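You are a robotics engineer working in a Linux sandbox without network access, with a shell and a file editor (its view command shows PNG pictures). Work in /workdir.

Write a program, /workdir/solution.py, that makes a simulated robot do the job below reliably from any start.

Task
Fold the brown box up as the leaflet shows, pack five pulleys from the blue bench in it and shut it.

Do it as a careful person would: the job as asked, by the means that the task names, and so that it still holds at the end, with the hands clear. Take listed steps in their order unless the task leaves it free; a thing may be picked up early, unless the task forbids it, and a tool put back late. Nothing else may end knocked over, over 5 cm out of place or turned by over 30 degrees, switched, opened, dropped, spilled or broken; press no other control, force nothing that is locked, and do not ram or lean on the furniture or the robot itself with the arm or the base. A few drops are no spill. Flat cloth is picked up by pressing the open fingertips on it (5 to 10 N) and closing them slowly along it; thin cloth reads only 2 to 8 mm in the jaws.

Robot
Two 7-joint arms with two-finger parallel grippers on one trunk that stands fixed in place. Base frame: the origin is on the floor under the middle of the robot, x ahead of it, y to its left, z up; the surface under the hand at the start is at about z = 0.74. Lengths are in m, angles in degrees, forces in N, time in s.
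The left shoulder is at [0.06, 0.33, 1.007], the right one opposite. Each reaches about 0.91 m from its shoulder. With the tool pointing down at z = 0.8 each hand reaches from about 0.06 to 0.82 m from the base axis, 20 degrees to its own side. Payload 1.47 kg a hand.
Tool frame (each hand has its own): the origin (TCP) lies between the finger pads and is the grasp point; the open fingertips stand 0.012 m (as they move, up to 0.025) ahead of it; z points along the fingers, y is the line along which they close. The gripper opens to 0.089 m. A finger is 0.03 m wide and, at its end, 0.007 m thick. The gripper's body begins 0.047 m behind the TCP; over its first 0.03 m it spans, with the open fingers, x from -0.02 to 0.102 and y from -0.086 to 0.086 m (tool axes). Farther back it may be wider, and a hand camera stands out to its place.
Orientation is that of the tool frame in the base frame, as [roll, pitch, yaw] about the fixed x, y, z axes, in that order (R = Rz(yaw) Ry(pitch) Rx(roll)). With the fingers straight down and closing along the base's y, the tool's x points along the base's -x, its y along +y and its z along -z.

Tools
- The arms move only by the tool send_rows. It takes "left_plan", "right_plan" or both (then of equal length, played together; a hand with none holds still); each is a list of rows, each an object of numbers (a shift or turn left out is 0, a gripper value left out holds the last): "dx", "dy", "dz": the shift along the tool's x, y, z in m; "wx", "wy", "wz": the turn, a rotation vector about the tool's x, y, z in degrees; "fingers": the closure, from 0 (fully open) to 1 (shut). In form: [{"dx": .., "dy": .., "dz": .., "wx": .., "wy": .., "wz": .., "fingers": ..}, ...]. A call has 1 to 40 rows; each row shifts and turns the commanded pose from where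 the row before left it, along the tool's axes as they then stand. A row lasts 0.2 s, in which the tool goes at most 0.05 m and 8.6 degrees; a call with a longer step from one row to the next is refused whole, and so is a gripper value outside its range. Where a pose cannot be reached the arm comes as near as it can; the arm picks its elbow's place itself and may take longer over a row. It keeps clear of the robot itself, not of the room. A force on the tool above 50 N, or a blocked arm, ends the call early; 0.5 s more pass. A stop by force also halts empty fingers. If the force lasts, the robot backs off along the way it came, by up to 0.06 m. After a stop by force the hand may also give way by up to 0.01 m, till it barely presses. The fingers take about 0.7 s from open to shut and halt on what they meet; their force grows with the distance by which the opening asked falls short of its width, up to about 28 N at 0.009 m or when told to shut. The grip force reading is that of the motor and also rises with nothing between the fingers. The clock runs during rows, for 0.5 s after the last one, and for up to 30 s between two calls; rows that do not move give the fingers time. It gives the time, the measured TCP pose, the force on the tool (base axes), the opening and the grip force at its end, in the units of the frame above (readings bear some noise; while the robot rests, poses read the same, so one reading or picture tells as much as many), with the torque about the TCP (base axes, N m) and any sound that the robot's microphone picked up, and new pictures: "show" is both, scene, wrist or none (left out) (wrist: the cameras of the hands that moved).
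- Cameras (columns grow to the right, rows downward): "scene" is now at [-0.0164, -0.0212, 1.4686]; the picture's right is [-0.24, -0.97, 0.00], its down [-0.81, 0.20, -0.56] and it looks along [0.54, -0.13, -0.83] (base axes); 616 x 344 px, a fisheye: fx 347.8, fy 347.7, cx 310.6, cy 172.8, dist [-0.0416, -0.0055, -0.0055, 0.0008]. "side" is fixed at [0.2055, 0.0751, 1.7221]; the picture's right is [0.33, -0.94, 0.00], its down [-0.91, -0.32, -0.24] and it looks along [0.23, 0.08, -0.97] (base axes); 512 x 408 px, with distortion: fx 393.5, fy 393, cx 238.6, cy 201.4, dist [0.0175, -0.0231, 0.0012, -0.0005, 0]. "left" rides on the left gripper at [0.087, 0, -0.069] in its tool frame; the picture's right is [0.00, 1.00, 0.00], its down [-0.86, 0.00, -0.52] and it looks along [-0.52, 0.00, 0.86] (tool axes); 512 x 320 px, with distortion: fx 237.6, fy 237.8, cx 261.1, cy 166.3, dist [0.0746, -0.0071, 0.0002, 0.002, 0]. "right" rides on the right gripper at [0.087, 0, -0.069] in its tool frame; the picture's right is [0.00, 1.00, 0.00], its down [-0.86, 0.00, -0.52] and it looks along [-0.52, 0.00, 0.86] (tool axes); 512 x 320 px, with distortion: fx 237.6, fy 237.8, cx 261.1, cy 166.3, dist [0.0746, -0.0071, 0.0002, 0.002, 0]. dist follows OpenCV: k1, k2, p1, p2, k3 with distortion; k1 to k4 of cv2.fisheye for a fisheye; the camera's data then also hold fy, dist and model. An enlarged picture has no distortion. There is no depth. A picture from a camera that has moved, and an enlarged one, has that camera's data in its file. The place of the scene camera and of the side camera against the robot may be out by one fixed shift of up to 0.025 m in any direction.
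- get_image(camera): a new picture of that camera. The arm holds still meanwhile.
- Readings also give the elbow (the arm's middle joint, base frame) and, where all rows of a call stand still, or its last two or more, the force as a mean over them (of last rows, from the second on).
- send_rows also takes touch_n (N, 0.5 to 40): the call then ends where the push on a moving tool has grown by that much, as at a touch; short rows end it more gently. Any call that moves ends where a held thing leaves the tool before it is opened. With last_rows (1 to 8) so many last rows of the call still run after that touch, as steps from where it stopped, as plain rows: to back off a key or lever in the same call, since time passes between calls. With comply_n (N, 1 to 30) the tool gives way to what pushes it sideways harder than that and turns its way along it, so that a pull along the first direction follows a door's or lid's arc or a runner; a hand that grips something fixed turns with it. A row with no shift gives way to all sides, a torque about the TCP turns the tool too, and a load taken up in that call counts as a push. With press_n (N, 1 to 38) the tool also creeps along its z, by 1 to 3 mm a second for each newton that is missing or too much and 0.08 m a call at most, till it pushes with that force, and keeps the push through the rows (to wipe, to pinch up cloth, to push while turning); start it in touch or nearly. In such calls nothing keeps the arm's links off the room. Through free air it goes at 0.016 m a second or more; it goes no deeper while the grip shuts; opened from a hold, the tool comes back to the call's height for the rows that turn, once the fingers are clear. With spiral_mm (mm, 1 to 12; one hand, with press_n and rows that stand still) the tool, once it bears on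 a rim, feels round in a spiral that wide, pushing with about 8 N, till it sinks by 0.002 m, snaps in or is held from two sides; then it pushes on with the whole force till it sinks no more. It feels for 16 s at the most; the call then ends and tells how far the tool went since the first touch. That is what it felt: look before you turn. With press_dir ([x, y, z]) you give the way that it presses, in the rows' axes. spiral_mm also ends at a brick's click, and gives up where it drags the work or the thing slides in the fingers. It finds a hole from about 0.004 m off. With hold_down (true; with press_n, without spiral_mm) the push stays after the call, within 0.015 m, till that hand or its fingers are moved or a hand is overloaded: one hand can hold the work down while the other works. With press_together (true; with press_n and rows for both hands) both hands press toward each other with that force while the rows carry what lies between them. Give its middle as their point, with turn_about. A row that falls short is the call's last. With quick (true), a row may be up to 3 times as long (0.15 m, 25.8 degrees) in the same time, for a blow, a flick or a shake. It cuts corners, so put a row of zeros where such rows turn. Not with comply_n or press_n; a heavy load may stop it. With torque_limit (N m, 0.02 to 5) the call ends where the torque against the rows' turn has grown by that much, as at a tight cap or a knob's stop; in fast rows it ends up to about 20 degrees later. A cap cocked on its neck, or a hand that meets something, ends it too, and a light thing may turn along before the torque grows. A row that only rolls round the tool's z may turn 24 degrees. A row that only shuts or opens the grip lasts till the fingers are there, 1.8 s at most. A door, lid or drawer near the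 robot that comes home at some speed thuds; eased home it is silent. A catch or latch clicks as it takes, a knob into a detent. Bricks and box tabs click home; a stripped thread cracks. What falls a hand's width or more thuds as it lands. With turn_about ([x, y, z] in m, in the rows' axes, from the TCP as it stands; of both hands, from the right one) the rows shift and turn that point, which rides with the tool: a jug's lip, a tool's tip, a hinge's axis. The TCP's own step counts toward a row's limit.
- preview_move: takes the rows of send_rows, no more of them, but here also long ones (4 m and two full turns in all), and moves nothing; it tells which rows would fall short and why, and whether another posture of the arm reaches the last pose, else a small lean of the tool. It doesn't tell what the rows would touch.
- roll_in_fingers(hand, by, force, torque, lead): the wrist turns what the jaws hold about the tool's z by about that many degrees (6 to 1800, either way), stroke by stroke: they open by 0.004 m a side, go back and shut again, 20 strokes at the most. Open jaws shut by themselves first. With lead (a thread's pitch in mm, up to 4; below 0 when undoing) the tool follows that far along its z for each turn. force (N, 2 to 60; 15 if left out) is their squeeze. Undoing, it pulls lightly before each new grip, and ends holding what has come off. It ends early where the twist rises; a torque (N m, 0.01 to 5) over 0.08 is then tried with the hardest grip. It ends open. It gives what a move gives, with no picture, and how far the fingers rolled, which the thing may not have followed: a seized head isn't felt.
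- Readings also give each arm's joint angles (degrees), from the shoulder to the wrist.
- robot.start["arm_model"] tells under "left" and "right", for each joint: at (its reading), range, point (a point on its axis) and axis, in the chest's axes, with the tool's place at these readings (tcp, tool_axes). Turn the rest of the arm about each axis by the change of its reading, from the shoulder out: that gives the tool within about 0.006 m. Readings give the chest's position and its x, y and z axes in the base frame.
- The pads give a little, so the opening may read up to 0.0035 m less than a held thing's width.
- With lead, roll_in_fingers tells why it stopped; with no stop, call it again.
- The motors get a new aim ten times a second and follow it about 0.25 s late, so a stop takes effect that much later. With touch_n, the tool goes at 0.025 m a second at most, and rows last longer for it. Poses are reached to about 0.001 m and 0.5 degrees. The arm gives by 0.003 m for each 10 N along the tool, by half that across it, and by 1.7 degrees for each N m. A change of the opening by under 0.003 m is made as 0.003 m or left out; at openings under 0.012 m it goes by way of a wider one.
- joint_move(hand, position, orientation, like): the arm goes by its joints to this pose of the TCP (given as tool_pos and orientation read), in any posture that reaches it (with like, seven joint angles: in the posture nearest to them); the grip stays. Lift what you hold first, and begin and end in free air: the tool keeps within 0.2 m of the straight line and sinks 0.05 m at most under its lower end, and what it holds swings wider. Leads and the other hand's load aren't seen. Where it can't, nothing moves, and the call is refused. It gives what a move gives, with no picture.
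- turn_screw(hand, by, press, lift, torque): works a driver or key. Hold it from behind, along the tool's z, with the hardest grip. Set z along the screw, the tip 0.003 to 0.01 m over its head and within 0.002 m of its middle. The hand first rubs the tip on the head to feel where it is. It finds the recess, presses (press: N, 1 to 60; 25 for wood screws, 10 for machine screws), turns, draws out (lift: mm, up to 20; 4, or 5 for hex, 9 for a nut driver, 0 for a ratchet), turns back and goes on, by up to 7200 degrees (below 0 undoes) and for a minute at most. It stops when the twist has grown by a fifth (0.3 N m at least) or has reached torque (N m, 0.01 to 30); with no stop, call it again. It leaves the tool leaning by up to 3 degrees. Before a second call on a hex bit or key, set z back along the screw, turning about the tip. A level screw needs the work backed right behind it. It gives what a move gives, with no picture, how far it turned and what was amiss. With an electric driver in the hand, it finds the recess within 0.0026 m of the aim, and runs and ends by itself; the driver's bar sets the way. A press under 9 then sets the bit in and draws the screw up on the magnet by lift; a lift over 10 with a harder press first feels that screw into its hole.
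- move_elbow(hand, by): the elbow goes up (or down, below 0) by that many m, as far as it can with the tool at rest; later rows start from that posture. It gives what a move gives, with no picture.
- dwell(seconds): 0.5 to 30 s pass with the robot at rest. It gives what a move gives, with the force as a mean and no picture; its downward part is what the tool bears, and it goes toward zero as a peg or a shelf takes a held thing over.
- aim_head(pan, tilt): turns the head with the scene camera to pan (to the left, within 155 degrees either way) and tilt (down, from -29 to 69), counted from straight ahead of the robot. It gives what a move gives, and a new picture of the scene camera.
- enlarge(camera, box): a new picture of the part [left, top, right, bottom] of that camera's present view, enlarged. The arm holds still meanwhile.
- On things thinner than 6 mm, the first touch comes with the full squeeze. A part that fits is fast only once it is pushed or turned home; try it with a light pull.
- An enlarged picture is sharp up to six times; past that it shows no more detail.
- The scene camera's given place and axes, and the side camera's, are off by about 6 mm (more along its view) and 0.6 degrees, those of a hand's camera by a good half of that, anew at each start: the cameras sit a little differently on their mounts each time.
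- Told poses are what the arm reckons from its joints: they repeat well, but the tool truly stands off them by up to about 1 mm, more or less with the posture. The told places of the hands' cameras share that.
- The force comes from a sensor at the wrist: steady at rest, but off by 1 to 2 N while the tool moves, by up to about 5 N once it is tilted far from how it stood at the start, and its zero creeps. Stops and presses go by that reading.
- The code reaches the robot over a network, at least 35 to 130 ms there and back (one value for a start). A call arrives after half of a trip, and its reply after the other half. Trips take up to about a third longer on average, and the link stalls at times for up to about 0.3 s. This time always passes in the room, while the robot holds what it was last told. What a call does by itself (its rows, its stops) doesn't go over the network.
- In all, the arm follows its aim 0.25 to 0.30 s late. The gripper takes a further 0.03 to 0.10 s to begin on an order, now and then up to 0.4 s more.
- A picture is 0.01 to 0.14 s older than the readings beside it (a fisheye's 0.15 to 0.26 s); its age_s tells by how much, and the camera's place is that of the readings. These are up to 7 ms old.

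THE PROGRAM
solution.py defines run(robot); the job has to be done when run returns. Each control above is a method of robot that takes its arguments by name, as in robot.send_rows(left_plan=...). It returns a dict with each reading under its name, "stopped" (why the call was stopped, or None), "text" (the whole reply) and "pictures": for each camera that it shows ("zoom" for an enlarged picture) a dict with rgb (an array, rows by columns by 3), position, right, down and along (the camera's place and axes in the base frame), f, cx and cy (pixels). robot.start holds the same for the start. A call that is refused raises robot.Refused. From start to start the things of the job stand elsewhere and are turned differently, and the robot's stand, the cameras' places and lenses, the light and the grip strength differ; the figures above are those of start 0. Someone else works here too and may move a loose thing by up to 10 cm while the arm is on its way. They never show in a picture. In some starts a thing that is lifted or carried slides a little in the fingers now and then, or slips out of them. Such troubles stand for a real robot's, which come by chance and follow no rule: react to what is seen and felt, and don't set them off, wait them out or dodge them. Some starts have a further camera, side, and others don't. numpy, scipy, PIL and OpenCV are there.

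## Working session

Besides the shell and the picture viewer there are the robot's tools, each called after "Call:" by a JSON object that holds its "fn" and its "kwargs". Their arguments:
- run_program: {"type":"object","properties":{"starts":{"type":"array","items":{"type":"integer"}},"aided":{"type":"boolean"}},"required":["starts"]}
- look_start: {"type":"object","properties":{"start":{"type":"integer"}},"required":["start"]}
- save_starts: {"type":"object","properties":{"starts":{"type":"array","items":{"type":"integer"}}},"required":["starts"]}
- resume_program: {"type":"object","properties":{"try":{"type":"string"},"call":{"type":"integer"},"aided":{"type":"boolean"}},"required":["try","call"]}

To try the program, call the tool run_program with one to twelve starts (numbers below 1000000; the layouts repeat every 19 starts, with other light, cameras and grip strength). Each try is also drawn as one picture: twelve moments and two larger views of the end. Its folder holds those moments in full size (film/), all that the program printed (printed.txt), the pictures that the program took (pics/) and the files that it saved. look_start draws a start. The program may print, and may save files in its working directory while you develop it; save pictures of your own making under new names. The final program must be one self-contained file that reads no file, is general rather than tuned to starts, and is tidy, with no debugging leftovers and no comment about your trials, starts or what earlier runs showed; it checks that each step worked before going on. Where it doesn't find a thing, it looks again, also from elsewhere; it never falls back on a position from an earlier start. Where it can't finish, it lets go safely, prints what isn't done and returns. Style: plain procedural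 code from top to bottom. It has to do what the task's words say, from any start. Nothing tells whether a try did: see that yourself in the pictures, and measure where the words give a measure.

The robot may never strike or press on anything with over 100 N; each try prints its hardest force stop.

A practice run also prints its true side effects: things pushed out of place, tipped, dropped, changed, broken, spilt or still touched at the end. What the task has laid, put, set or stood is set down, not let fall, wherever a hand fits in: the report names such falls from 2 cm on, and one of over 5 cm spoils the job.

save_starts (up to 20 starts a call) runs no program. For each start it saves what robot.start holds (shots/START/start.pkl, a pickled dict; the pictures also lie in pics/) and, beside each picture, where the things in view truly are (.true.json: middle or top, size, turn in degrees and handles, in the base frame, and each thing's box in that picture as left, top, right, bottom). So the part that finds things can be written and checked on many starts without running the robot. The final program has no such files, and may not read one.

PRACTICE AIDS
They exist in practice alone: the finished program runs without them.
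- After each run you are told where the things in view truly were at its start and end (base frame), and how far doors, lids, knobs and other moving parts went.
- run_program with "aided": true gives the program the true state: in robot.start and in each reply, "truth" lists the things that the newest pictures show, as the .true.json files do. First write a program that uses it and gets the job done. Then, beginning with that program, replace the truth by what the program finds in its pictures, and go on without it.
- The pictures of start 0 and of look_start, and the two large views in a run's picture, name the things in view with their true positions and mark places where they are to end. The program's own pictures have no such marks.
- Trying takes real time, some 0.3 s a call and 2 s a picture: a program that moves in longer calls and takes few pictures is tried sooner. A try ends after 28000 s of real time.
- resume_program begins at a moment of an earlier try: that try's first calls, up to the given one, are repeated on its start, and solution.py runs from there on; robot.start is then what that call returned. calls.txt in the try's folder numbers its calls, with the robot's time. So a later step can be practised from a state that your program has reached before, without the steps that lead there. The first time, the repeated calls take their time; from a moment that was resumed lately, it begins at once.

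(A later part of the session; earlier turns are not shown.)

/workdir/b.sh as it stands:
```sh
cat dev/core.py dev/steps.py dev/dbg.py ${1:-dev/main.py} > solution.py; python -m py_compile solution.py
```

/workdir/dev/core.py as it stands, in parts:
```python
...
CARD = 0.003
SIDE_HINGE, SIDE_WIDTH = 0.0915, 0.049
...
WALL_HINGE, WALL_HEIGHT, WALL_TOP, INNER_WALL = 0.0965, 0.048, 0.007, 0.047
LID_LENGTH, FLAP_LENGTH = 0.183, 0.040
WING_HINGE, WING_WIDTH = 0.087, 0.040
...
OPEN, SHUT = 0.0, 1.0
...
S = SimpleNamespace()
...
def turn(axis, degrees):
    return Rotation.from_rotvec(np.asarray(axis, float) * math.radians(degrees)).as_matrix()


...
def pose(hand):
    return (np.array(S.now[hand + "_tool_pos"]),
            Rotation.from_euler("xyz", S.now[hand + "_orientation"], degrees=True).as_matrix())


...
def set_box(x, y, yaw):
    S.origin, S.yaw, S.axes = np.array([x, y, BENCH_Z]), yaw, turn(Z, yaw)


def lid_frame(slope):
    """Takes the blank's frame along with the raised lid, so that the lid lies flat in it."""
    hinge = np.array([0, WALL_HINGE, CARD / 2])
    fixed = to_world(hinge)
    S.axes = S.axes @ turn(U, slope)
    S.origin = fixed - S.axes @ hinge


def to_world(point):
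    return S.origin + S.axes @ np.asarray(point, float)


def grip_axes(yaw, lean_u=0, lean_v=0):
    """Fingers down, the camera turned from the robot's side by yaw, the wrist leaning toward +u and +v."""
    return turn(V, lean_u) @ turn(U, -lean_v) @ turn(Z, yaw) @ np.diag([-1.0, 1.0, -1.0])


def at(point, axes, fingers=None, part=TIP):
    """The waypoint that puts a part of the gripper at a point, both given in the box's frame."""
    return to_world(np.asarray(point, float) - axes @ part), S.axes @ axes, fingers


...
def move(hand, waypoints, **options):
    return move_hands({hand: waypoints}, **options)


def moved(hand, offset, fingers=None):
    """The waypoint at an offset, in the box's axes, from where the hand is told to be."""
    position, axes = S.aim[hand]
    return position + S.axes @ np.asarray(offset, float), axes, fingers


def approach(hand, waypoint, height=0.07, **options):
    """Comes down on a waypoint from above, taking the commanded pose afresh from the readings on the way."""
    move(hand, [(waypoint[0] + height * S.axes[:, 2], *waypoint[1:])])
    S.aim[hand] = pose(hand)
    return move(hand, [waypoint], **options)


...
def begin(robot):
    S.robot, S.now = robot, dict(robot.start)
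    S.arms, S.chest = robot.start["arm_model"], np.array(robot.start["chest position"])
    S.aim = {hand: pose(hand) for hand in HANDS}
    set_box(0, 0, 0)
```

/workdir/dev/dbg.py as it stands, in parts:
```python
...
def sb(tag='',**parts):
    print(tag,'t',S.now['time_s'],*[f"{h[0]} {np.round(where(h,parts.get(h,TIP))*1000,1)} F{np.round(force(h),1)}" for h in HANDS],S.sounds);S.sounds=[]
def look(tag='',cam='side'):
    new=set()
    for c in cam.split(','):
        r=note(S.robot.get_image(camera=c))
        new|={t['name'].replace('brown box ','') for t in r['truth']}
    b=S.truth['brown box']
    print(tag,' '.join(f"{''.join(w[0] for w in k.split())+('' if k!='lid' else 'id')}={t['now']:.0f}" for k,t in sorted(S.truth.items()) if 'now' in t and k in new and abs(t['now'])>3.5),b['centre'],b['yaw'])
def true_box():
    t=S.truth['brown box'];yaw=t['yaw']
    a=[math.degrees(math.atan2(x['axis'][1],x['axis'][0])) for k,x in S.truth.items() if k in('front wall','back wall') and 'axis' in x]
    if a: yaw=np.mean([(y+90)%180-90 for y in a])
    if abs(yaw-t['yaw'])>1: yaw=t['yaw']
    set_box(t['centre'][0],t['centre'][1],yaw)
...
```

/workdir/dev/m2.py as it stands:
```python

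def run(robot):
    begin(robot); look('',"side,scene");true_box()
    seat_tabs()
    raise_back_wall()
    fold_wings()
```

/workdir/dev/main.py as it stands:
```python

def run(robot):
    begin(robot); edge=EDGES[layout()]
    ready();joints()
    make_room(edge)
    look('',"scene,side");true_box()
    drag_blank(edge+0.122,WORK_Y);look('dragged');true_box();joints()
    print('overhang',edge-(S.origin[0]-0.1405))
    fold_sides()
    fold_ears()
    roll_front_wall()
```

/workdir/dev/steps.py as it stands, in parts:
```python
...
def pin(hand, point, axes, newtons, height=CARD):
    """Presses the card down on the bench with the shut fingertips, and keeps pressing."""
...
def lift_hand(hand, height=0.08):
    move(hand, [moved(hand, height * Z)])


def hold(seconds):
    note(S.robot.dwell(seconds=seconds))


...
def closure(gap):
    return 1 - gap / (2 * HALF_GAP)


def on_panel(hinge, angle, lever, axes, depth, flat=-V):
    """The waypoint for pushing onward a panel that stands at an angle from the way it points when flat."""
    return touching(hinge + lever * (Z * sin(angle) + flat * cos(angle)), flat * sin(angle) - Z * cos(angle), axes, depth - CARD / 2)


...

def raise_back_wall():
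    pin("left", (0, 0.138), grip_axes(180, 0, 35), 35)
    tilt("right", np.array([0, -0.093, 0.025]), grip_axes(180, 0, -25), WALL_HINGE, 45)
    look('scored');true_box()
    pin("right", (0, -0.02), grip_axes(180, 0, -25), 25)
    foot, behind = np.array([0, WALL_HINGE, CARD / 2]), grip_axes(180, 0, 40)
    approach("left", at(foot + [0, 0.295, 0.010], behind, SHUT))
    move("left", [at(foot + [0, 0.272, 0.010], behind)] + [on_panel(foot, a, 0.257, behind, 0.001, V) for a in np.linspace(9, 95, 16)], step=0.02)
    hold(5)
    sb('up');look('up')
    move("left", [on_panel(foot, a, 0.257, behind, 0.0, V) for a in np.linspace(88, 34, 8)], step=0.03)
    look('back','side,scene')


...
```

View /workdir/runs/037_start0/film.png

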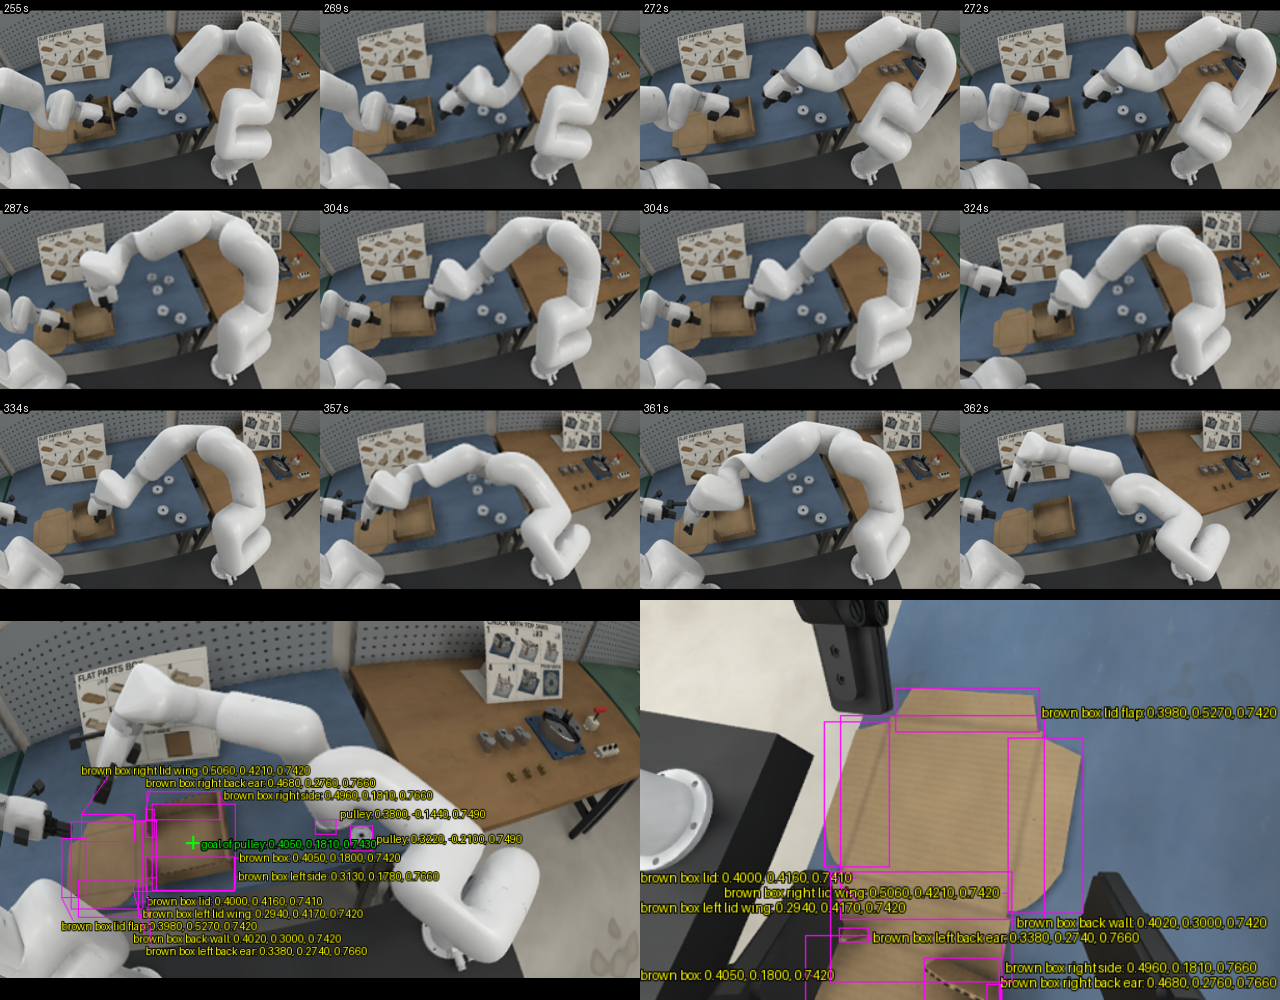

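```bash
cd /workdir && cat runs/037_start0/printed.txt | head -20; ls runs/037_start0/pics | grep png; cat runs/037_start0/calls.txt | tail -62 | cut -c1-150
```

```text
 fw=90 iw=99 lbe=85 ls=90 rbe=86 rs=89 wt=80 [0.402, 0.182, 0.741] 1.0
seat t 279.0 l [-24.7 -49.6  95.4] F[-0.6  0.1 -0.3] r [  1.4 -88.5  49.8] F[ 0.6  0.4 32.6] []
seat fw=90 iw=84 lbe=85 ls=90 rbe=86 rs=90 wt=95 [0.403, 0.184, 0.741] 1.0
pinch 0.0185
pinch t 292.1 l [ -0.5 133.5   4.2] F[-0.2 -2.6 36.7] r [ -1.2 -89.4  26.2] F[1.3 8.3 0.4] []
tilt t 298.9 l [ -0.4 133.9   5.1] F[ 0.1 -1.4 36.2] r [ -1.8 -24.5 152.8] F[-1.6 -1.4 -4.7] []
tilt bw=33 fw=89 iw=84 lbe=85 ls=90 lid=9 rbe=86 rs=90 wt=95 [0.401, 0.207, 0.813] 1.0
scored fw=89 iw=84 lbe=85 ls=90 rbe=86 wt=95 [0.404, 0.182, 0.742] 1.0
up t 329.3 l [  1.2  79.3 258.8] F[-0.1 -0.1 -0.4] r [  1.7 -11.1   3.4] F[ 0.7  2.3 24.7] []
up fw=89 iw=84 lbe=85 ls=90 rbe=86 rs=90 wt=95 [0.405, 0.183, 0.741] 1.0
back fw=89 iw=84 lbe=85 ls=90 rbe=86 rs=90 wt=95 [0.405, 0.183, 0.741] 1.0
around fw=89 iw=84 lbe=85 ls=90 rbe=86 rfe=90 rs=90 wt=95 [0.405, 0.183, 0.741] 1.0
held t 339.9 l [ -0.4 307.6   2. ] F[-0.2 -0.3 -0.3] r [ 1.7 21.7 79. ] F[ 0.6 19.2 16.1] []
0.0
held fw=89 iw=84 lbe=85 ls=90 rbe=86 rfe=90 rs=90 wt=95 [0.405, 0.183, 0.741] 1.0
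edge t 347.1 l [ -0.1 307.5   1.9] F[-0.  -0.4  0.1] r [-119.7  265.3   -9.3] F[0.3 0.1 0.4] []
peak t 357.3 l [ -0.  307.6   1.8] F[-0.3 -0.3 -0.1] r [-58.  265.3   9.6] F[-0.1  0.5  0.5] []
peak lbe=85 ls=90 rbe=86 rs=90 [0.405, 0.18, 0.742] 1.0
wing lbe=85 ls=90 rbe=86 rs=90 [0.405, 0.18, 0.742] 1.0
Traceback (most recent call last):
243_scene.png
244_side.png
245_scene.png
251_side.png
264_side.png
271_side.png
282_side.png
284_side.png
285_scene.png
288_side.png
289_left.png
292_side.png
293_left.png
301_side.png
304_side.png
305_scene.png
201 271.5 s send_rows
202 271.6 s get_image
203 271.8 s get_image
204 271.9 s get_image
205 272.0 s get_image
206 274.0 s send_rows
207 275.3 s send_rows
208 277.1 s send_rows
209 278.0 s send_rows
210 279.0 s send_rows
211 279.1 s get_image
212 280.2 s send_rows
213 282.6 s send_rows
214 284.5 s send_rows
215 286.3 s send_rows
216 287.1 s send_rows
217 288.2 s send_rows
218 289.6 s send_rows
219 290.6 s send_rows
220 292.1 s send_rows
221 294.3 s send_rows
222 298.9 s dwell
223 299.1 s get_image
224 300.3 s send_rows
225 302.2 s send_rows
226 303.6 s send_rows
227 305.7 s send_rows
228 306.7 s send_rows
229 306.9 s get_image
230 308.4 s send_rows
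231 309.5 s send_rows
232 311.3 s send_rows
233 312.2 s send_rows
234 313.2 s send_rows
235 315.2 s send_rows
236 316.2 s send_rows
237 323.7 s send_rows
238 329.3 s dwell
239 329.4 s get_image
240 333.3 s send_rows
241 333.4 s get_image
242 333.5 s get_image
243 335.0 s send_rows
244 336.6 s send_rows
245 336.7 s get_image
246 336.8 s get_image
247 338.9 s send_rows
248 339.9 s send_rows
249 340.1 s get_image
250 340.2 s get_image
251 341.4 s send_rows
252 344.6 s send_rows
253 345.8 s send_rows
254 347.1 s send_rows
255 350.7 s send_rows
256 357.3 s dwell
257 357.4 s get_image
258 359.4 s send_rows
259 360.4 s send_rows
260 360.6 s get_image
261 360.7 s get_image
262 362.3 s send_rows
```

```bash
cd /workdir
python - <<'E'
s=open('dev/steps.py').read()
i=s.index('def raise_back_wall')
s=s[:i]+'''def swing(hand, pivot, axis, angle):
    """Carries the hand round an axis through a pivot, both given in the box's frame."""
    (position, axes), pivot = S.aim[hand], to_world(pivot)
    turns = [turn(S.axes @ axis, a) for a in np.linspace(0, angle, math.ceil(abs(angle) / 6) + 1)[1:]]
    move(hand, [(pivot + rotation @ (position - pivot), rotation @ axes, None) for rotation in turns], step=0.03)


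def pinch(hand, point, axes, gap=0.06):
    """Slides the fingers over a panel's edge and shuts them on it."""
    move(hand, [at(point - 0.065 * axes[:, 2], axes, closure(gap))])
    S.aim[hand] = pose(hand)
    move(hand, [at(point, axes)], step=0.025)
    move(hand, [at(point, axes, SHUT)])
    print('pinch', S.now[hand + '_finger_gap']); sb('pinch')


def let_go(hand, gap=0.04):
    position, axes = S.aim[hand]
    move(hand, [(position, axes, closure(gap))])
    move(hand, [(position - 0.07 * axes[:, 2], axes, None)])


BACK_HINGE = np.array([0, WALL_HINGE, CARD / 2])
LID_END = WALL_HINGE + WALL_HEIGHT + LID_LENGTH


def score_back_wall():
    pin("left", (0, 0.136), grip_axes(180, 0, 35), 35)
    move("right", [moved("right", [0, 0, 0.03])])
    pinch("right", np.array([-SIDE_HINGE, -0.035, 0.028]), grip_axes(270, 0, -35), 0.04)
    swing("right", BACK_HINGE, -U, 58)
    hold(5)
    sb('tilt');look('tilt')
    swing("right", BACK_HINGE, U, 20)
    move("left", [moved("left", [0, 0.01, 0.03]), moved("left", [0, 0.06, 0.20])], step=0.02)
    swing("right", BACK_HINGE, U, 38)
    let_go("right")
    look('scored','side,scene');true_box()


def raise_lid():
    box = (*S.origin[:2], S.yaw)
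    along = grip_axes(180, 0, 90)
    pin("right", (0, -0.02), grip_axes(180, 0, -20), 30)
    lid_frame(24)
    move("left", [at([0, 0.42, 0.10], grip_axes(180, 0, 75))])
    pinch("left", np.array([0, LID_END + 0.014, CARD / 2]), along)
    look('held','side,left')
    swing("left", BACK_HINGE, U, 68)
    hold(5)
    sb('up');look('up')
    swing("left", BACK_HINGE, U, -47)
    let_go("left", 0.06)
    look('free','side,left')
    set_box(*box)
    lid_frame(45)
    for side in (-1, 1):
        hinge = np.array([side * WING_HINGE, 0.285, CARD / 2])
        pinch("left", hinge + side * 0.027 * U, along)
        swing("left", hinge, -side * V, 95)
        hold(2)
        sb('twist');look('twist')
        swing("left", hinge, side * V, 40)
        let_go("left", 0.02)
        look('free')
    hinge = np.array([0, LID_END, CARD / 2])
    pinch("left", hinge + 0.014 * V, along)
    swing("left", hinge, U, 75)
    sb('twist');look('twist')
    swing("left", BACK_HINGE, U, -42)
    sb('laid');look('laid')
    let_go("left", 0.03)
    set_box(*box)
    lift_hand("right")
    look('free','side,scene');true_box()


def press_over(hand, hinge, flat, axes, peak):
    """Pushes a panel that already stands right over with the shut fingertips and holds it there."""
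    first = on_panel(hinge, 45, 0.03, axes, 0, flat)
    approach(hand, (first[0] + 0.018 * S.axes @ flat, *first[1:]))
    move(hand, [on_panel(hinge, a, 0.03, axes, 0.002, flat) for a in np.linspace(45, peak, 12)], step=0.01)
    hold(6)
    sb('peak');look('peak')
    last = on_panel(hinge, 80, 0.03, axes, -0.003, flat)
    move(hand, [on_panel(hinge, a, 0.03, axes, -0.001, flat) for a in (135, 110)] + [last, (last[0] + 0.06 * Z, *last[1:])])
    look('set')


def crease_lid():
    pin("right", (0, 0.185), grip_axes(270, 0, -30), 35)
    look('pinned');true_box()
    for side in (1, -1):
        press_over("left", np.array([side * WING_HINGE, 0.275, CARD / 2]), side * U, grip_axes(180, 0, 25), 160)
    press_over("left", np.array([0, LID_END, CARD / 2]), V, grip_axes(180, 0, 25), 160)
    move("left", [moved("left", [0, 0.06, 0.08])])
    lift_hand("right", 0.1)
    look('free','side,scene');true_box()
'''
open('dev/steps.py','w').write(s)
open('dev/m2.py','w').write('''
def run(robot):
    begin(robot); look('',"side,scene");true_box()
    score_back_wall()
    raise_lid()
    crease_lid()
''')
E
sh b.sh dev/m2.py
```

```text
(no output)
```

Call:
{"fn": "resume_program", "kwargs": {"try": "037_start0", "call": 212, "aided": true}}

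```text
start 0: the program crashed; ended at 298 s after 12 calls; force stops 0; side effects: parts box back is still touched; parts box left side is still touched; parts box lid is still touched; picture: runs/038_start0/film.png
truly, at the start (base frame, m): brown box middle [0.485, 0.201, 0.741], turned 1.0 degrees; pulley middle [0.38, -0.144, 0.749], turned -88.0 degrees; brown box inside top [0.485, 0.203, 0.743], turned 1.0 degrees; pulley middle [0.361, -0.007, 0.749], turned -87.0 degrees; pulley middle [0.502, -0.148, 0.749], turned -13.0 degrees; pulley middle [0.45, -0.025, 0.749], turned -40.0 degrees; pulley middle [0.542, -0.063, 0.749], turned 5.0 degrees; brown box left side middle [0.369, 0.2, 0.741], turned to 0.0 degrees (shut 90.0, open 0.0); brown box inner wall middle [0.487, 0.026, 0.741], turned to 0.0 degrees (shut 90.0, open 0.0); brown box left front ear middle [0.371, 0.077, 0.741], turned to -0.0 degrees (shut 90.0, open 0.0); brown box front wall middle [0.486, 0.081, 0.741], turned to -0.0 degrees (shut 90.0, open 0.0); brown box left back ear middle [0.368, 0.32, 0.741], turned to 0.0 degrees (shut 90.0, open 0.0); brown box back wall middle [0.483, 0.322, 0.741], turned to -0.0 degrees (shut 90.0, open 0.0); brown box wall top middle [0.487, 0.053, 0.741], turned to -0.0 degrees (shut 90.0, open 0.0); brown box right side middle [0.601, 0.203, 0.741], turned to 0.0 degrees (shut 90.0, open 0.0); brown box right front ear middle [0.602, 0.08, 0.741], turned to -0.0 degrees (shut 90.0, open 0.0)
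truly, at the end (base frame, m): brown box middle [0.401, 0.225, 0.822], turned 1.0 degrees; pulley middle [0.322, -0.21, 0.749], turned -87.0 degrees; brown box inside top [0.401, 0.227, 0.821], turned 1.0 degrees; pulley middle [0.591, -0.139, 0.749], turned -41.0 degrees; pulley middle [0.549, -0.219, 0.749], turned 85.0 degrees; pulley middle [0.38, -0.144, 0.749], turned -88.0 degrees; pulley middle [0.502, -0.148, 0.749], turned -13.0 degrees; brown box back wall middle [0.399, 0.303, 0.741], turned to 56.0 degrees (shut 90.0, open 0.0); brown box left front ear middle [0.339, 0.191, 0.912], turned to 89.6 degrees (shut 90.0, open 0.0); brown box left side middle [0.309, 0.243, 0.835], turned to 90.6 degrees (shut 90.0, open 0.0); brown box right back ear middle [0.464, 0.299, 0.757], turned to 87.3 degrees (shut 90.0, open 0.0); brown box left back ear middle [0.335, 0.296, 0.757], turned to 87.8 degrees (shut 90.0, open 0.0); brown box lid middle [0.397, 0.419, 0.742], turned to 0.2 degrees (shut 90.0, open 0.0); brown box inner wall middle [0.401, 0.195, 0.909], turned to 84.3 degrees (shut 90.0, open 0.0); brown box wall top middle [0.401, 0.212, 0.926], turned to 94.8 degrees (shut 90.0, open 0.0); brown box front wall middle [0.402, 0.191, 0.915], turned to 89.4 degrees (shut 90.0, open 0.0)
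truly, parts that move: brown box left side turns from 90 (shut) to 0 (open) degrees: 0 at the start, 0 to 90.6 on the way, 90.6 at the end; brown box inner wall turns from 90 (shut) to 0 (open) degrees: 0 at the start, 0 to 98.9 on the way, 84.3 at the end; brown box left front ear turns from 90 (shut) to 0 (open) degrees: -0 at the start, -0 to 89.6 on the way, 89.6 at the end; brown box front wall turns from 90 (shut) to 0 (open) degrees: -0 at the start, -0 to 90.6 on the way, 89.4 at the end; brown box left back ear turns from 90 (shut) to 0 (open) degrees: 0 at the start, 0 to 87.8 on the way, 87.8 at the end; brown box back wall turns from 90 (shut) to 0 (open) degrees: -0 at the start, -0 to 56 on the way, 56 at the end; brown box wall top turns from 90 (shut) to 0 (open) degrees: -0 at the start, -0 to 94.8 on the way, 94.8 at the end; brown box right side turns from 90 (shut) to 0 (open) degrees: 0 at the start, 0 to 89.8 on the way, 89.8 at the end
 fw=89 iw=84 lbe=85 ls=90 rbe=86 rs=90 wt=95 [0.402, 0.182, 0.741] 1.0
pinch 0.0032
pinch t 295.1 l [  0.7 131.4   4.1] F[-0.  -1.6 35.8] r [-91.7 -35.7  27.2] F[0.  0.2 0.6] []
Traceback (most recent call last):
  File "solution.py", line 636, in run
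    score_back_wall()
    ~~~~~~~~~~~~~~~^^
  File "solution.py", line 521, in score_back_wall
    swing("right", BACK_HINGE, -U, 58)
    ~~~~~^^^^^^^^^^^^^^^^^^^^^^^^^^^^^
  File "solution.py", line 495, in swing
    move(hand, [(pivot + rotation @ (position - pivot), rotation @ axes, None) for rotation in turns], step=0.03)
    ~~~~^^^^^^^^^^^^^^^^^^^^^^^^^^^^^^^^^^^^^^^^^^^^^^^^^^^^^^^^^^^^^^^^^^^^^^^^^^^^^^^^^^^^^^^^^^^^^^^^^^^^^^^^^
  File "solution.py", line 162, in move
    return move_hands({hand: waypoints}, **options)
  File "solution.py", line 154, in move_hands
    raise Failed(short[0] if short else reply["stopped"])
<run_path>.Failed: right hand out of reach, approached as far as the arm can: row 10 (row 10: the arm is stretched; short by 0.008 m and 3.0 degrees)
```

```bash
cd /workdir && python - <<'E'
s=open('dev/steps.py').read()
s=s.replace('''def score_back_wall():
''','''def slide_box(x, y):
    """Slides the box over the bench under the right hand's fingertips."""
    axes = grip_axes(270, 0, -15)
    lift_hand("left", 0.06)
    pin("right", (0, 0.015), axes, 10)
    move("right", [(S.aim["right"][0] + [x - S.origin[0], y - S.origin[1], 0], S.aim["right"][1], None)], step=0.012)
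    sb('slid')
    lift_hand("right", 0.09)
    look('slid','side,scene');true_box()


def score_back_wall():
''').replace('''    move("right", [moved("right", [0, 0, 0.03])])
    pinch("right", np.array([-SIDE_HINGE, -0.035, 0.028]), grip_axes(270, 0, -35), 0.04)''','''    pinch("right", np.array([-SIDE_HINGE, -0.03, 0.028]), grip_axes(270, 0, -38), 0.04)''')
s=s.replace('''    lift_hand("left", 0.06)
    pin("right", (0, 0.015), axes, 10)''','''    move("left", [at([0, 0.2, 0.1], grip_axes(180, 0, 35))])
    pin("right", (0, 0.015), axes, 10)''')
open('dev/steps.py','w').write(s)
open('dev/m2.py','w').write('''
def run(robot):
    begin(robot); look('',"side,scene");true_box()
    slide_box(S.origin[0],0.09)
    score_back_wall()
    raise_lid()
    crease_lid()
''')
E
sh b.sh dev/m2.py
```

```text
(no output)
```

Call:
{"fn": "resume_program", "kwargs": {"try": "037_start0", "call": 212, "aided": true}}

```text
start 0: the program crashed; ended at 321 s after 26 calls; force stops 0; side effects: parts box left side is still touched; picture: runs/039_start0/film.png
truly, at the start (base frame, m): brown box middle [0.485, 0.201, 0.741], turned 1.0 degrees; pulley middle [0.38, -0.144, 0.749], turned -88.0 degrees; brown box inside top [0.485, 0.203, 0.743], turned 1.0 degrees; pulley middle [0.361, -0.007, 0.749], turned -87.0 degrees; pulley middle [0.502, -0.148, 0.749], turned -13.0 degrees; pulley middle [0.45, -0.025, 0.749], turned -40.0 degrees; pulley middle [0.542, -0.063, 0.749], turned 5.0 degrees; brown box left side middle [0.369, 0.2, 0.741], turned to 0.0 degrees (shut 90.0, open 0.0); brown box inner wall middle [0.487, 0.026, 0.741], turned to 0.0 degrees (shut 90.0, open 0.0); brown box left front ear middle [0.371, 0.077, 0.741], turned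 to -0.0 degrees (shut 90.0, open 0.0); brown box front wall middle [0.486, 0.081, 0.741], turned to -0.0 degrees (shut 90.0, open 0.0); brown box left back ear middle [0.368, 0.32, 0.741], turned to 0.0 degrees (shut 90.0, open 0.0); brown box back wall middle [0.483, 0.322, 0.741], turned to -0.0 degrees (shut 90.0, open 0.0); brown box wall top middle [0.487, 0.053, 0.741], turned to -0.0 degrees (shut 90.0, open 0.0); brown box right side middle [0.601, 0.203, 0.741], turned to 0.0 degrees (shut 90.0, open 0.0); brown box right front ear middle [0.602, 0.08, 0.741], turned to -0.0 degrees (shut 90.0, open 0.0)
truly, at the end (base frame, m): brown box middle [0.403, 0.109, 0.741], turned 1.0 degrees; pulley middle [0.322, -0.21, 0.749], turned -87.0 degrees; brown box inside top [0.403, 0.111, 0.743], turned 1.0 degrees; pulley middle [0.591, -0.139, 0.749], turned -41.0 degrees; pulley middle [0.549, -0.219, 0.749], turned 85.0 degrees; pulley middle [0.38, -0.144, 0.749], turned -88.0 degrees; pulley middle [0.502, -0.148, 0.749], turned -13.0 degrees; brown box left side middle [0.311, 0.107, 0.766], turned to 90.0 degrees (shut 90.0, open 0.0); brown box wall top middle [0.405, 0.015, 0.789], turned to 94.8 degrees (shut 90.0, open 0.0); brown box inner wall middle [0.405, 0.019, 0.765], turned to 84.3 degrees (shut 90.0, open 0.0); brown box front wall middle [0.405, 0.012, 0.766], turned to 89.4 degrees (shut 90.0, open 0.0); brown box left back ear middle [0.336, 0.203, 0.765], turned to 85.1 degrees (shut 90.0, open 0.0); brown box lid middle [0.397, 0.335, 0.793], turned to -1.1 degrees (shut 90.0, open 0.0); brown box lid flap middle [0.395, 0.439, 0.833], turned to 0.0 degrees (shut 90.0, open 0.0); brown box left lid wing middle [0.291, 0.336, 0.794],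 turned to 0.2 degrees (shut 90.0, open 0.0); brown box back wall middle [0.4, 0.228, 0.751], turned to 22.3 degrees (shut 90.0, open 0.0)
truly, parts that move: brown box left side turns from 90 (shut) to 0 (open) degrees: 0 at the start, 0 to 90 on the way, 90 at the end; brown box inner wall turns from 90 (shut) to 0 (open) degrees: 0 at the start, 0 to 84.3 on the way, 84.3 at the end; brown box left front ear turns from 90 (shut) to 0 (open) degrees: -0 at the start, -0 to -0 on the way, -0 at the end; brown box front wall turns from 90 (shut) to 0 (open) degrees: -0 at the start, -0 to 89.4 on the way, 89.4 at the end; brown box left back ear turns from 90 (shut) to 0 (open) degrees: 0 at the start, 0 to 87.6 on the way, 85.1 at the end; brown box back wall turns from 90 (shut) to 0 (open) degrees: -0 at the start, -0 to 59.5 on the way, 22.3 at the end; brown box wall top turns from 90 (shut) to 0 (open) degrees: -0 at the start, -0 to 94.8 on the way, 94.8 at the end; brown box right side turns from 90 (shut) to 0 (open) degrees: 0 at the start, 0 to 89.8 on the way, 89.8 at the end
 fw=89 iw=84 lbe=85 ls=90 rbe=86 rfe=90 rs=90 wt=95 [0.402, 0.182, 0.741] 1.0
slid t 293.3 l [ -0.8 198.6  99.8] F[-0.7 -0.3 -0.3] r [ -2.6 -61.4   6.7] F[ 0.5  4.6 10.8] []
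slid fw=89 iw=84 lbe=85 ls=90 rbe=86 rs=90 wt=95 [0.402, 0.108, 0.741] 1.0
pinch 0.0027
pinch t 305.8 l [  0.1 131.4   4. ] F[-0.3 -3.3 36. ] r [-91.6 -30.4  27.8] F[ 1.3 -1.9  0.6] []
tilt t 314.1 l [  0.1 131.4   4. ] F[ 0.1 -3.5 35.7] r [-91.4  49.6 123. ] F[ 2.1 -4.4  0.7] []
tilt bw=60 fw=89 iw=84 lbe=88 ls=90 rbe=88 rs=90 wt=95 [0.401, 0.155, 0.825] 1.0
Traceback (most recent call last):
  File "solution.py", line 647, in run
    score_back_wall()
    ~~~~~~~~~~~~~~~^^
  File "solution.py", line 536, in score_back_wall
    swing("right", BACK_HINGE, U, 38)
    ~~~~~^^^^^^^^^^^^^^^^^^^^^^^^^^^^
  File "solution.py", line 495, in swing
    move(hand, [(pivot + rotation @ (position - pivot), rotation @ axes, None) for rotation in turns], step=0.03)
    ~~~~^^^^^^^^^^^^^^^^^^^^^^^^^^^^^^^^^^^^^^^^^^^^^^^^^^^^^^^^^^^^^^^^^^^^^^^^^^^^^^^^^^^^^^^^^^^^^^^^^^^^^^^^^
  File "solution.py", line 162, in move
    return move_hands({hand: waypoints}, **options)
  File "solution.py", line 154, in move_hands
    raise Failed(short[0] if short else reply["stopped"])
<run_path>.Failed: stopped in row 6 (right hand): the held thing left the tool; the commanded pose is now the measured one
```

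```bash
cd /workdir && ls runs/039_start0/film runs/039_start0/pics; tail -5 runs/039_start0/calls.txt; cat > dev/m3.py <<'E'

def run(robot):
    begin(robot); print(robot.start['text']); look('',"side,scene,right");print(S.truth['brown box'])
E
sh b.sh dev/m3.py
```

```text
runs/039_start0/film:
00_279s.png
01_279s.png
02_280s.png
03_280s.png
04_280s.png
05_295s.png
06_295s.png
07_314s.png
08_314s.png
09_314s.png
10_321s.png
11_321s.png

runs/039_start0/pics:
256_side.json
256_side.png
257_scene.json
257_scene.png
266_side.json
266_side.png
267_scene.json
267_scene.png
279_side.json
279_side.png
234 314.1 s dwell
235 314.2 s get_image
236 315.6 s send_rows
237 319.2 s send_rows
238 321.1 s send_rows
```

Call:
{"fn": "resume_program", "kwargs": {"try": "039_start0", "call": 238, "aided": true}}

```text
start 0: the program ran to its end; ended at 322 s after 3 calls; force stops 0; side effects: parts box left side is still touched; picture: runs/040_start0/film.png
truly, at the start (base frame, m): brown box middle [0.485, 0.201, 0.741], turned 1.0 degrees; pulley middle [0.38, -0.144, 0.749], turned -88.0 degrees; brown box inside top [0.485, 0.203, 0.743], turned 1.0 degrees; pulley middle [0.361, -0.007, 0.749], turned -87.0 degrees; pulley middle [0.502, -0.148, 0.749], turned -13.0 degrees; pulley middle [0.45, -0.025, 0.749], turned -40.0 degrees; pulley middle [0.542, -0.063, 0.749], turned 5.0 degrees; brown box left side middle [0.369, 0.2, 0.741], turned to 0.0 degrees (shut 90.0, open 0.0); brown box inner wall middle [0.487, 0.026, 0.741], turned to 0.0 degrees (shut 90.0, open 0.0); brown box left front ear middle [0.371, 0.077, 0.741], turned to -0.0 degrees (shut 90.0, open 0.0); brown box front wall middle [0.486, 0.081, 0.741], turned to -0.0 degrees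 (shut 90.0, open 0.0); brown box left back ear middle [0.368, 0.32, 0.741], turned to 0.0 degrees (shut 90.0, open 0.0); brown box back wall middle [0.483, 0.322, 0.741], turned to -0.0 degrees (shut 90.0, open 0.0); brown box wall top middle [0.487, 0.053, 0.741], turned to -0.0 degrees (shut 90.0, open 0.0); brown box right side middle [0.601, 0.203, 0.741], turned to 0.0 degrees (shut 90.0, open 0.0); brown box right front ear middle [0.602, 0.08, 0.741], turned to -0.0 degrees (shut 90.0, open 0.0)
truly, at the end (base frame, m): brown box middle [0.403, 0.109, 0.742], turned 1.0 degrees; pulley middle [0.322, -0.21, 0.749], turned -87.0 degrees; brown box inside top [0.403, 0.111, 0.743], turned 1.0 degrees; pulley middle [0.591, -0.139, 0.749], turned -41.0 degrees; pulley middle [0.549, -0.219, 0.749], turned 85.0 degrees; pulley middle [0.38, -0.144, 0.749], turned -88.0 degrees; pulley middle [0.502, -0.148, 0.749], turned -13.0 degrees; brown box left side middle [0.312, 0.107, 0.766], turned to 90.1 degrees (shut 90.0, open 0.0); brown box wall top middle [0.405, 0.016, 0.79], turned to 94.8 degrees (shut 90.0, open 0.0); brown box inner wall middle [0.405, 0.02, 0.766], turned to 84.3 degrees (shut 90.0, open 0.0); brown box front wall middle [0.405, 0.012, 0.766], turned to 89.4 degrees (shut 90.0, open 0.0); brown box left back ear middle [0.337, 0.203, 0.766], turned to 85.0 degrees (shut 90.0, open 0.0); brown box lid middle [0.398, 0.34, 0.78], turned to -1.4 degrees (shut 90.0, open 0.0); brown box right side middle [0.495, 0.111, 0.766], turned to 89.8 degrees (shut 90.0, open 0.0); brown box back wall middle [0.401, 0.229, 0.749], turned to 16.6 degrees (shut 90.0, open 0.0); brown box lid flap middle [0.396, 0.447, 0.809], turned to 0.0 degrees (shut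 90.0, open 0.0)
truly, parts that move: brown box left side turns from 90 (shut) to 0 (open) degrees: 0 at the start, 0 to 90.1 on the way, 90.1 at the end; brown box inner wall turns from 90 (shut) to 0 (open) degrees: 0 at the start, 0 to 84.3 on the way, 84.3 at the end; brown box left front ear turns from 90 (shut) to 0 (open) degrees: -0 at the start, -0 to -0 on the way, -0 at the end; brown box front wall turns from 90 (shut) to 0 (open) degrees: -0 at the start, -0 to 89.4 on the way, 89.4 at the end; brown box left back ear turns from 90 (shut) to 0 (open) degrees: 0 at the start, 0 to 86.6 on the way, 85 at the end; brown box back wall turns from 90 (shut) to 0 (open) degrees: -0 at the start, -0 to 48.2 on the way, 16.6 at the end; brown box wall top turns from 90 (shut) to 0 (open) degrees: -0 at the start, -0 to 94.8 on the way, 94.8 at the end; brown box right side turns from 90 (shut) to 0 (open) degrees: 0 at the start, 0 to 89.8 on the way, 89.8 at the end
time_s: 321.3
left_tool_pos: [0.3929, 0.3111, 0.95]
left_orientation: [145.1, 0.1, 1.3]
left_wrist_force: [-0.1, 0.1, -0.5]
left_ft_torque: [-0.05, -0.01, 0.0]
left_finger_gap: 0.0
left_grip_force: 21.8
left_joint angles: [-27.3, -19.4, 8.5, 142.6, 37.5, 73.3, -34.7]
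left_elbow: [0.021, 0.3009, 1.3011]
right_tool_pos: [0.3122, 0.0666, 0.8017]
right_orientation: [179.3, -39.9, 91.8]
right_wrist_force: [-1.3, -0.3, 33.3]
right_ft_torque: [0.37, 0.13, -0.1]
right_finger_gap: 0.0032
right_grip_force: 24.5
right_joint angles: [-15.9, 33.0, 53.7, 148.7, -41.2, -13.2, -21.4]
right_elbow: [0.25, -0.3401, 1.236]
right joints allow a turn about the tool's z of: [320.0, -200.0]
chest position: [-0.0002, -0.0, 1.0069]
chest axes: [[1.0, 0.0, 0.0003], [0.0, 1.0, 0.0001], [-0.0003, -0.0001, 1.0]]
head pan, tilt: [-13.9, 56.1]
 bw=17 fw=89 iw=84 lbe=85 ls=90 rfe=90 rs=90 wt=95 [0.403, 0.109, 0.742] 1.0
{'name': 'brown box', 'centre': [0.403, 0.109, 0.742], 'size': [0.183, 0.193, 0.003], 'yaw': 1.0, 'tilt': 0, 'foot_top_z': [0.74, 0.744]}
```

```bash
cd /workdir && cat > dev/m3.py <<'E'

def run(robot):
    begin(robot); set_box(0.402,0.108,1.0)
    def rep(tag):
        sb(tag);look(tag);print('   tilt',S.truth['brown box']['tilt'],S.now['right_joint angles'],S.now['right_finger_gap'],S.now['right_ft_torque'])
    rep('top')
    swing("right", BACK_HINGE, U, 20);rep('38')
    move("left", [moved("left", [0, 0.01, 0.03]), moved("left", [0, 0.06, 0.20])], step=0.02);rep('rel')
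    for a in (8,8,8,5,5,4):
        try: swing("right", BACK_HINGE, U, a)
        except Failed as e: print(e)
        rep(a)
    let_go("right")
    for i in range(3): hold(1);look(i)
E
sh b.sh dev/m3.py
```

```text
(no output)
```

Call:
{"fn": "resume_program", "kwargs": {"try": "039_start0", "call": 235, "aided": true}}

```text
start 0: the program ran to its end; ended at 334 s after 25 calls; force stops 0; side effects: none; picture: runs/041_start0/film.png
truly, at the start (base frame, m): brown box middle [0.485, 0.201, 0.741], turned 1.0 degrees; pulley middle [0.38, -0.144, 0.749], turned -88.0 degrees; brown box inside top [0.485, 0.203, 0.743], turned 1.0 degrees; pulley middle [0.361, -0.007, 0.749], turned -87.0 degrees; pulley middle [0.502, -0.148, 0.749], turned -13.0 degrees; pulley middle [0.45, -0.025, 0.749], turned -40.0 degrees; pulley middle [0.542, -0.063, 0.749], turned 5.0 degrees; brown box left side middle [0.369, 0.2, 0.741], turned to 0.0 degrees (shut 90.0, open 0.0); brown box inner wall middle [0.487, 0.026, 0.741], turned to 0.0 degrees (shut 90.0, open 0.0); brown box left front ear middle [0.371, 0.077, 0.741], turned to -0.0 degrees (shut 90.0, open 0.0); brown box front wall middle [0.486, 0.081, 0.741], turned to -0.0 degrees (shut 90.0, open 0.0); brown box left back ear middle [0.368, 0.32, 0.741], turned to 0.0 degrees (shut 90.0, open 0.0); brown box back wall middle [0.483, 0.322, 0.741], turned to -0.0 degrees (shut 90.0, open 0.0); brown box wall top middle [0.487, 0.053, 0.741], turned to -0.0 degrees (shut 90.0, open 0.0); brown box right side middle [0.601, 0.203, 0.741], turned to 0.0 degrees (shut 90.0, open 0.0); brown box right front ear middle [0.602, 0.08, 0.741], turned to -0.0 degrees (shut 90.0, open 0.0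)
truly, at the end (base frame, m): brown box middle [0.401, 0.114, 0.741], turned 2.0 degrees; pulley middle [0.322, -0.21, 0.749], turned -87.0 degrees; brown box inside top [0.401, 0.116, 0.743], turned 2.0 degrees; pulley middle [0.591, -0.139, 0.749], turned -41.0 degrees; pulley middle [0.549, -0.219, 0.749], turned 85.0 degrees; pulley middle [0.38, -0.144, 0.749], turned -88.0 degrees; pulley middle [0.502, -0.148, 0.749], turned -13.0 degrees; brown box left front ear middle [0.342, 0.019, 0.765], turned to 89.6 degrees (shut 90.0, open 0.0); brown box wall top middle [0.404, 0.02, 0.789], turned to 94.8 degrees (shut 90.0, open 0.0); brown box left side middle [0.31, 0.111, 0.766], turned to 90.3 degrees (shut 90.0, open 0.0); brown box front wall middle [0.404, 0.017, 0.766], turned to 89.4 degrees (shut 90.0, open 0.0); brown box inner wall middle [0.404, 0.024, 0.765], turned to 84.3 degrees (shut 90.0, open 0.0); brown box lid middle [0.395, 0.341, 0.79], turned to -1.4 degrees (shut 90.0, open 0.0); brown box lid flap middle [0.392, 0.446, 0.828], turned to 0.0 degrees (shut 90.0, open 0.0); brown box left lid wing middle [0.289, 0.341, 0.791], turned to 0.2 degrees (shut 90.0, open 0.0); brown box right lid wing middle [0.501, 0.347, 0.792], turned to 1.3 degrees (shut 90.0, open 0.0)
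truly, parts that move: brown box left side turns from 90 (shut) to 0 (open) degrees: 0 at the start, 0 to 90.3 on the way, 90.3 at the end; brown box inner wall turns from 90 (shut) to 0 (open) degrees: 0 at the start, 0 to 84.3 on the way, 84.3 at the end; brown box left front ear turns from 90 (shut) to 0 (open) degrees: -0 at the start, -0 to 89.6 on the way, 89.6 at the end; brown box front wall turns from 90 (shut) to 0 (open) degrees: -0 at the start, -0 to 89.5 on the way, 89.4 at the end; brown box left back ear turns from 90 (shut) to 0 (open) degrees: 0 at the start, 0 to 87.6 on the way, 85 at the end; brown box back wall turns from 90 (shut) to 0 (open) degrees: -0 at the start, -0 to 59.5 on the way, 21.4 at the end; brown box wall top turns from 90 (shut) to 0 (open) degrees: -0 at the start, -0 to 94.8 on the way, 94.8 at the end; brown box right side turns from 90 (shut) to 0 (open) degrees: 0 at the start, 0 to 89.8 on the way, 89.8 at the end
top t 314.2 l [ -0.2 131.5   4.2] F[ 0.2 -3.2 35.8] r [-91.4  49.2 122.9] F[ 1.8 -4.2  0.8] []
top bw=60 fw=89 iw=84 lbe=88 ls=90 rs=90 wt=95 [0.401, 0.155, 0.825] 1.0
   tilt 60 [36.1, 46.6, 48.1, 75.2, -36.5, 93.8, -5.8] 0.0027 [-0.6, -0.03, -0.08]
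38 t 315.8 l [ -0.2 131.5   4.3] F[-0.1 -1.9 35.1] r [-91.7  13.7 101.8] F[ 0.6 -3.3  4.4] []
38 bw=41 fw=89 iw=84 lbe=86 ls=90 rbe=86 wt=95 [0.402, 0.132, 0.805] 1.0
   tilt 41 [5.7, 29.5, 61.6, 113.3, -31.5, 56.1, -8.3] 0.0027 [0.01, -0.05, -0.01]
rel t 319.5 l [ -5.2 189.2 190.5] F[-0.2  0.1 -0.3] r [-91.8  15.4 100.7] F[ 0.1 -0.1  3.5] []
rel bw=41 fw=89 iw=84 lbe=86 ls=90 rfe=90 rs=90 wt=95 [0.401, 0.134, 0.804] 1.0
   tilt 41 [5.1, 29.4, 61.9, 114.0, -31.4, 54.9, -8.4] 0.0027 [0.23, 0.01, -0.02]
8 t 320.7 l [ -5.2 189.5 189.4] F[-0.3 -0.4 -0.2] r [-91.7   3.7  87.3] F[1.1 1.1 3.4] []
8 bw=32 fw=89 iw=84 lbe=85 ls=90 rfe=90 rs=90 wt=95 [0.402, 0.128, 0.793] 1.0
   tilt 32 [-5.6, 26.2, 66.5, 125.1, -30.3, 40.1, -11.5] 0.0027 [0.43, 0.05, -0.04]
8 t 321.9 l [ -5.1 189.2 189.4] F[-0.4 -0.7 -0.4] r [-91.9  -7.6  72.4] F[0.1 0.7 3.6] []
8 bw=25 fw=89 iw=84 lbe=85 ls=90 rfe=90 rs=90 wt=95 [0.402, 0.121, 0.781] 1.0
   tilt 24 [-14.1, 25.8, 69.2, 134.2, -30.9, 26.0, -14.0] 0.0027 [0.45, -0.04, 0.02]
8 t 323.3 l [ -5.2 189.5 189.4] F[-0.2 -0.4 -0.6] r [-91.9 -16.8  56.2] F[0.3 1.1 2.8] []
8 bw=22 fw=89 iw=84 lbe=85 ls=90 rfe=90 rs=90 wt=95 [0.401, 0.117, 0.768] 1.0
   tilt 16 [-17.8, 27.6, 66.5, 141.4, -34.8, 11.8, -15.7] 0.0027 [0.37, 0.0, 0.01]
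5 t 324.2 l [ -5.2 189.6 189.4] F[-0.2 -0.7 -0.3] r [-91.4 -21.   45.4] F[0.  0.3 3. ] []
5 bw=22 fw=89 iw=84 lbe=85 ls=90 rfe=90 rs=90 wt=95 [0.402, 0.115, 0.759] 1.0
   tilt 10 [-17.0, 29.4, 61.5, 144.4, -37.9, 3.0, -16.8] 0.0027 [0.31, 0.04, 0.06]
5 t 325.2 l [ -5.3 189.5 189.4] F[-0.4 -0.2 -0.4] r [-91.7 -24.3  34.3] F[-0.  -0.3  2.9] []
5 bw=21 fw=90 iw=84 lbe=85 ls=90 rfe=90 rs=90 wt=95 [0.401, 0.114, 0.751] 1.0
   tilt 5 [-14.3, 31.6, 54.7, 146.6, -40.4, -6.2, -18.6] 0.0027 [0.09, 0.0, -0.02]
4 t 326.2 l [ -5.2 189.5 189.4] F[-0.3 -0.5 -0.6] r [-91.7 -26.4  25.4] F[-0.3 -0.5  2.2] []
4 fw=89 iw=84 lbe=85 ls=90 rfe=90 rs=90 wt=95 [0.401, 0.114, 0.744] 2.0
   tilt 1 [-11.8, 34.2, 49.4, 147.6, -41.8, -13.0, -21.0] 0.0027 [0.1, -0.05, 0.04]
0 fw=89 iw=84 ls=90 rfe=90 wt=95 [0.401, 0.114, 0.741] 2.0
1 fw=89 iw=84 ls=90 rfe=90 wt=95 [0.401, 0.114, 0.741] 2.0
2 fw=89 iw=84 ls=90 rfe=90 wt=95 [0.401, 0.114, 0.741] 2.0
```

```bash
cd /workdir && sed -i 's/lid_frame(24)/lid_frame(22)/; s/swing("left", BACK_HINGE, U, 68)/swing("left", BACK_HINGE, U, 70)/; s/CARD \/ 2\]), along)\n    look(.held/X/' dev/steps.py && python - <<'E'
s=open('/workdir/dev/steps.py').read()
s=s.replace('''LID_END + 0.014, CARD / 2]), along)
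    look('held''','''LID_END + 0.014, CARD / 2]), along, 0.075)
    look('held''')
open('/workdir/dev/steps.py','w').write(s)
open('/workdir/dev/m2.py','w').write('''
def run(robot):
    begin(robot); look('',"side,scene");true_box()
    raise_lid()
    crease_lid()
''')
E
sh b.sh dev/m2.py; tail -1 runs/041_start0/calls.txt
```

```text
260 333.8 s get_image
```

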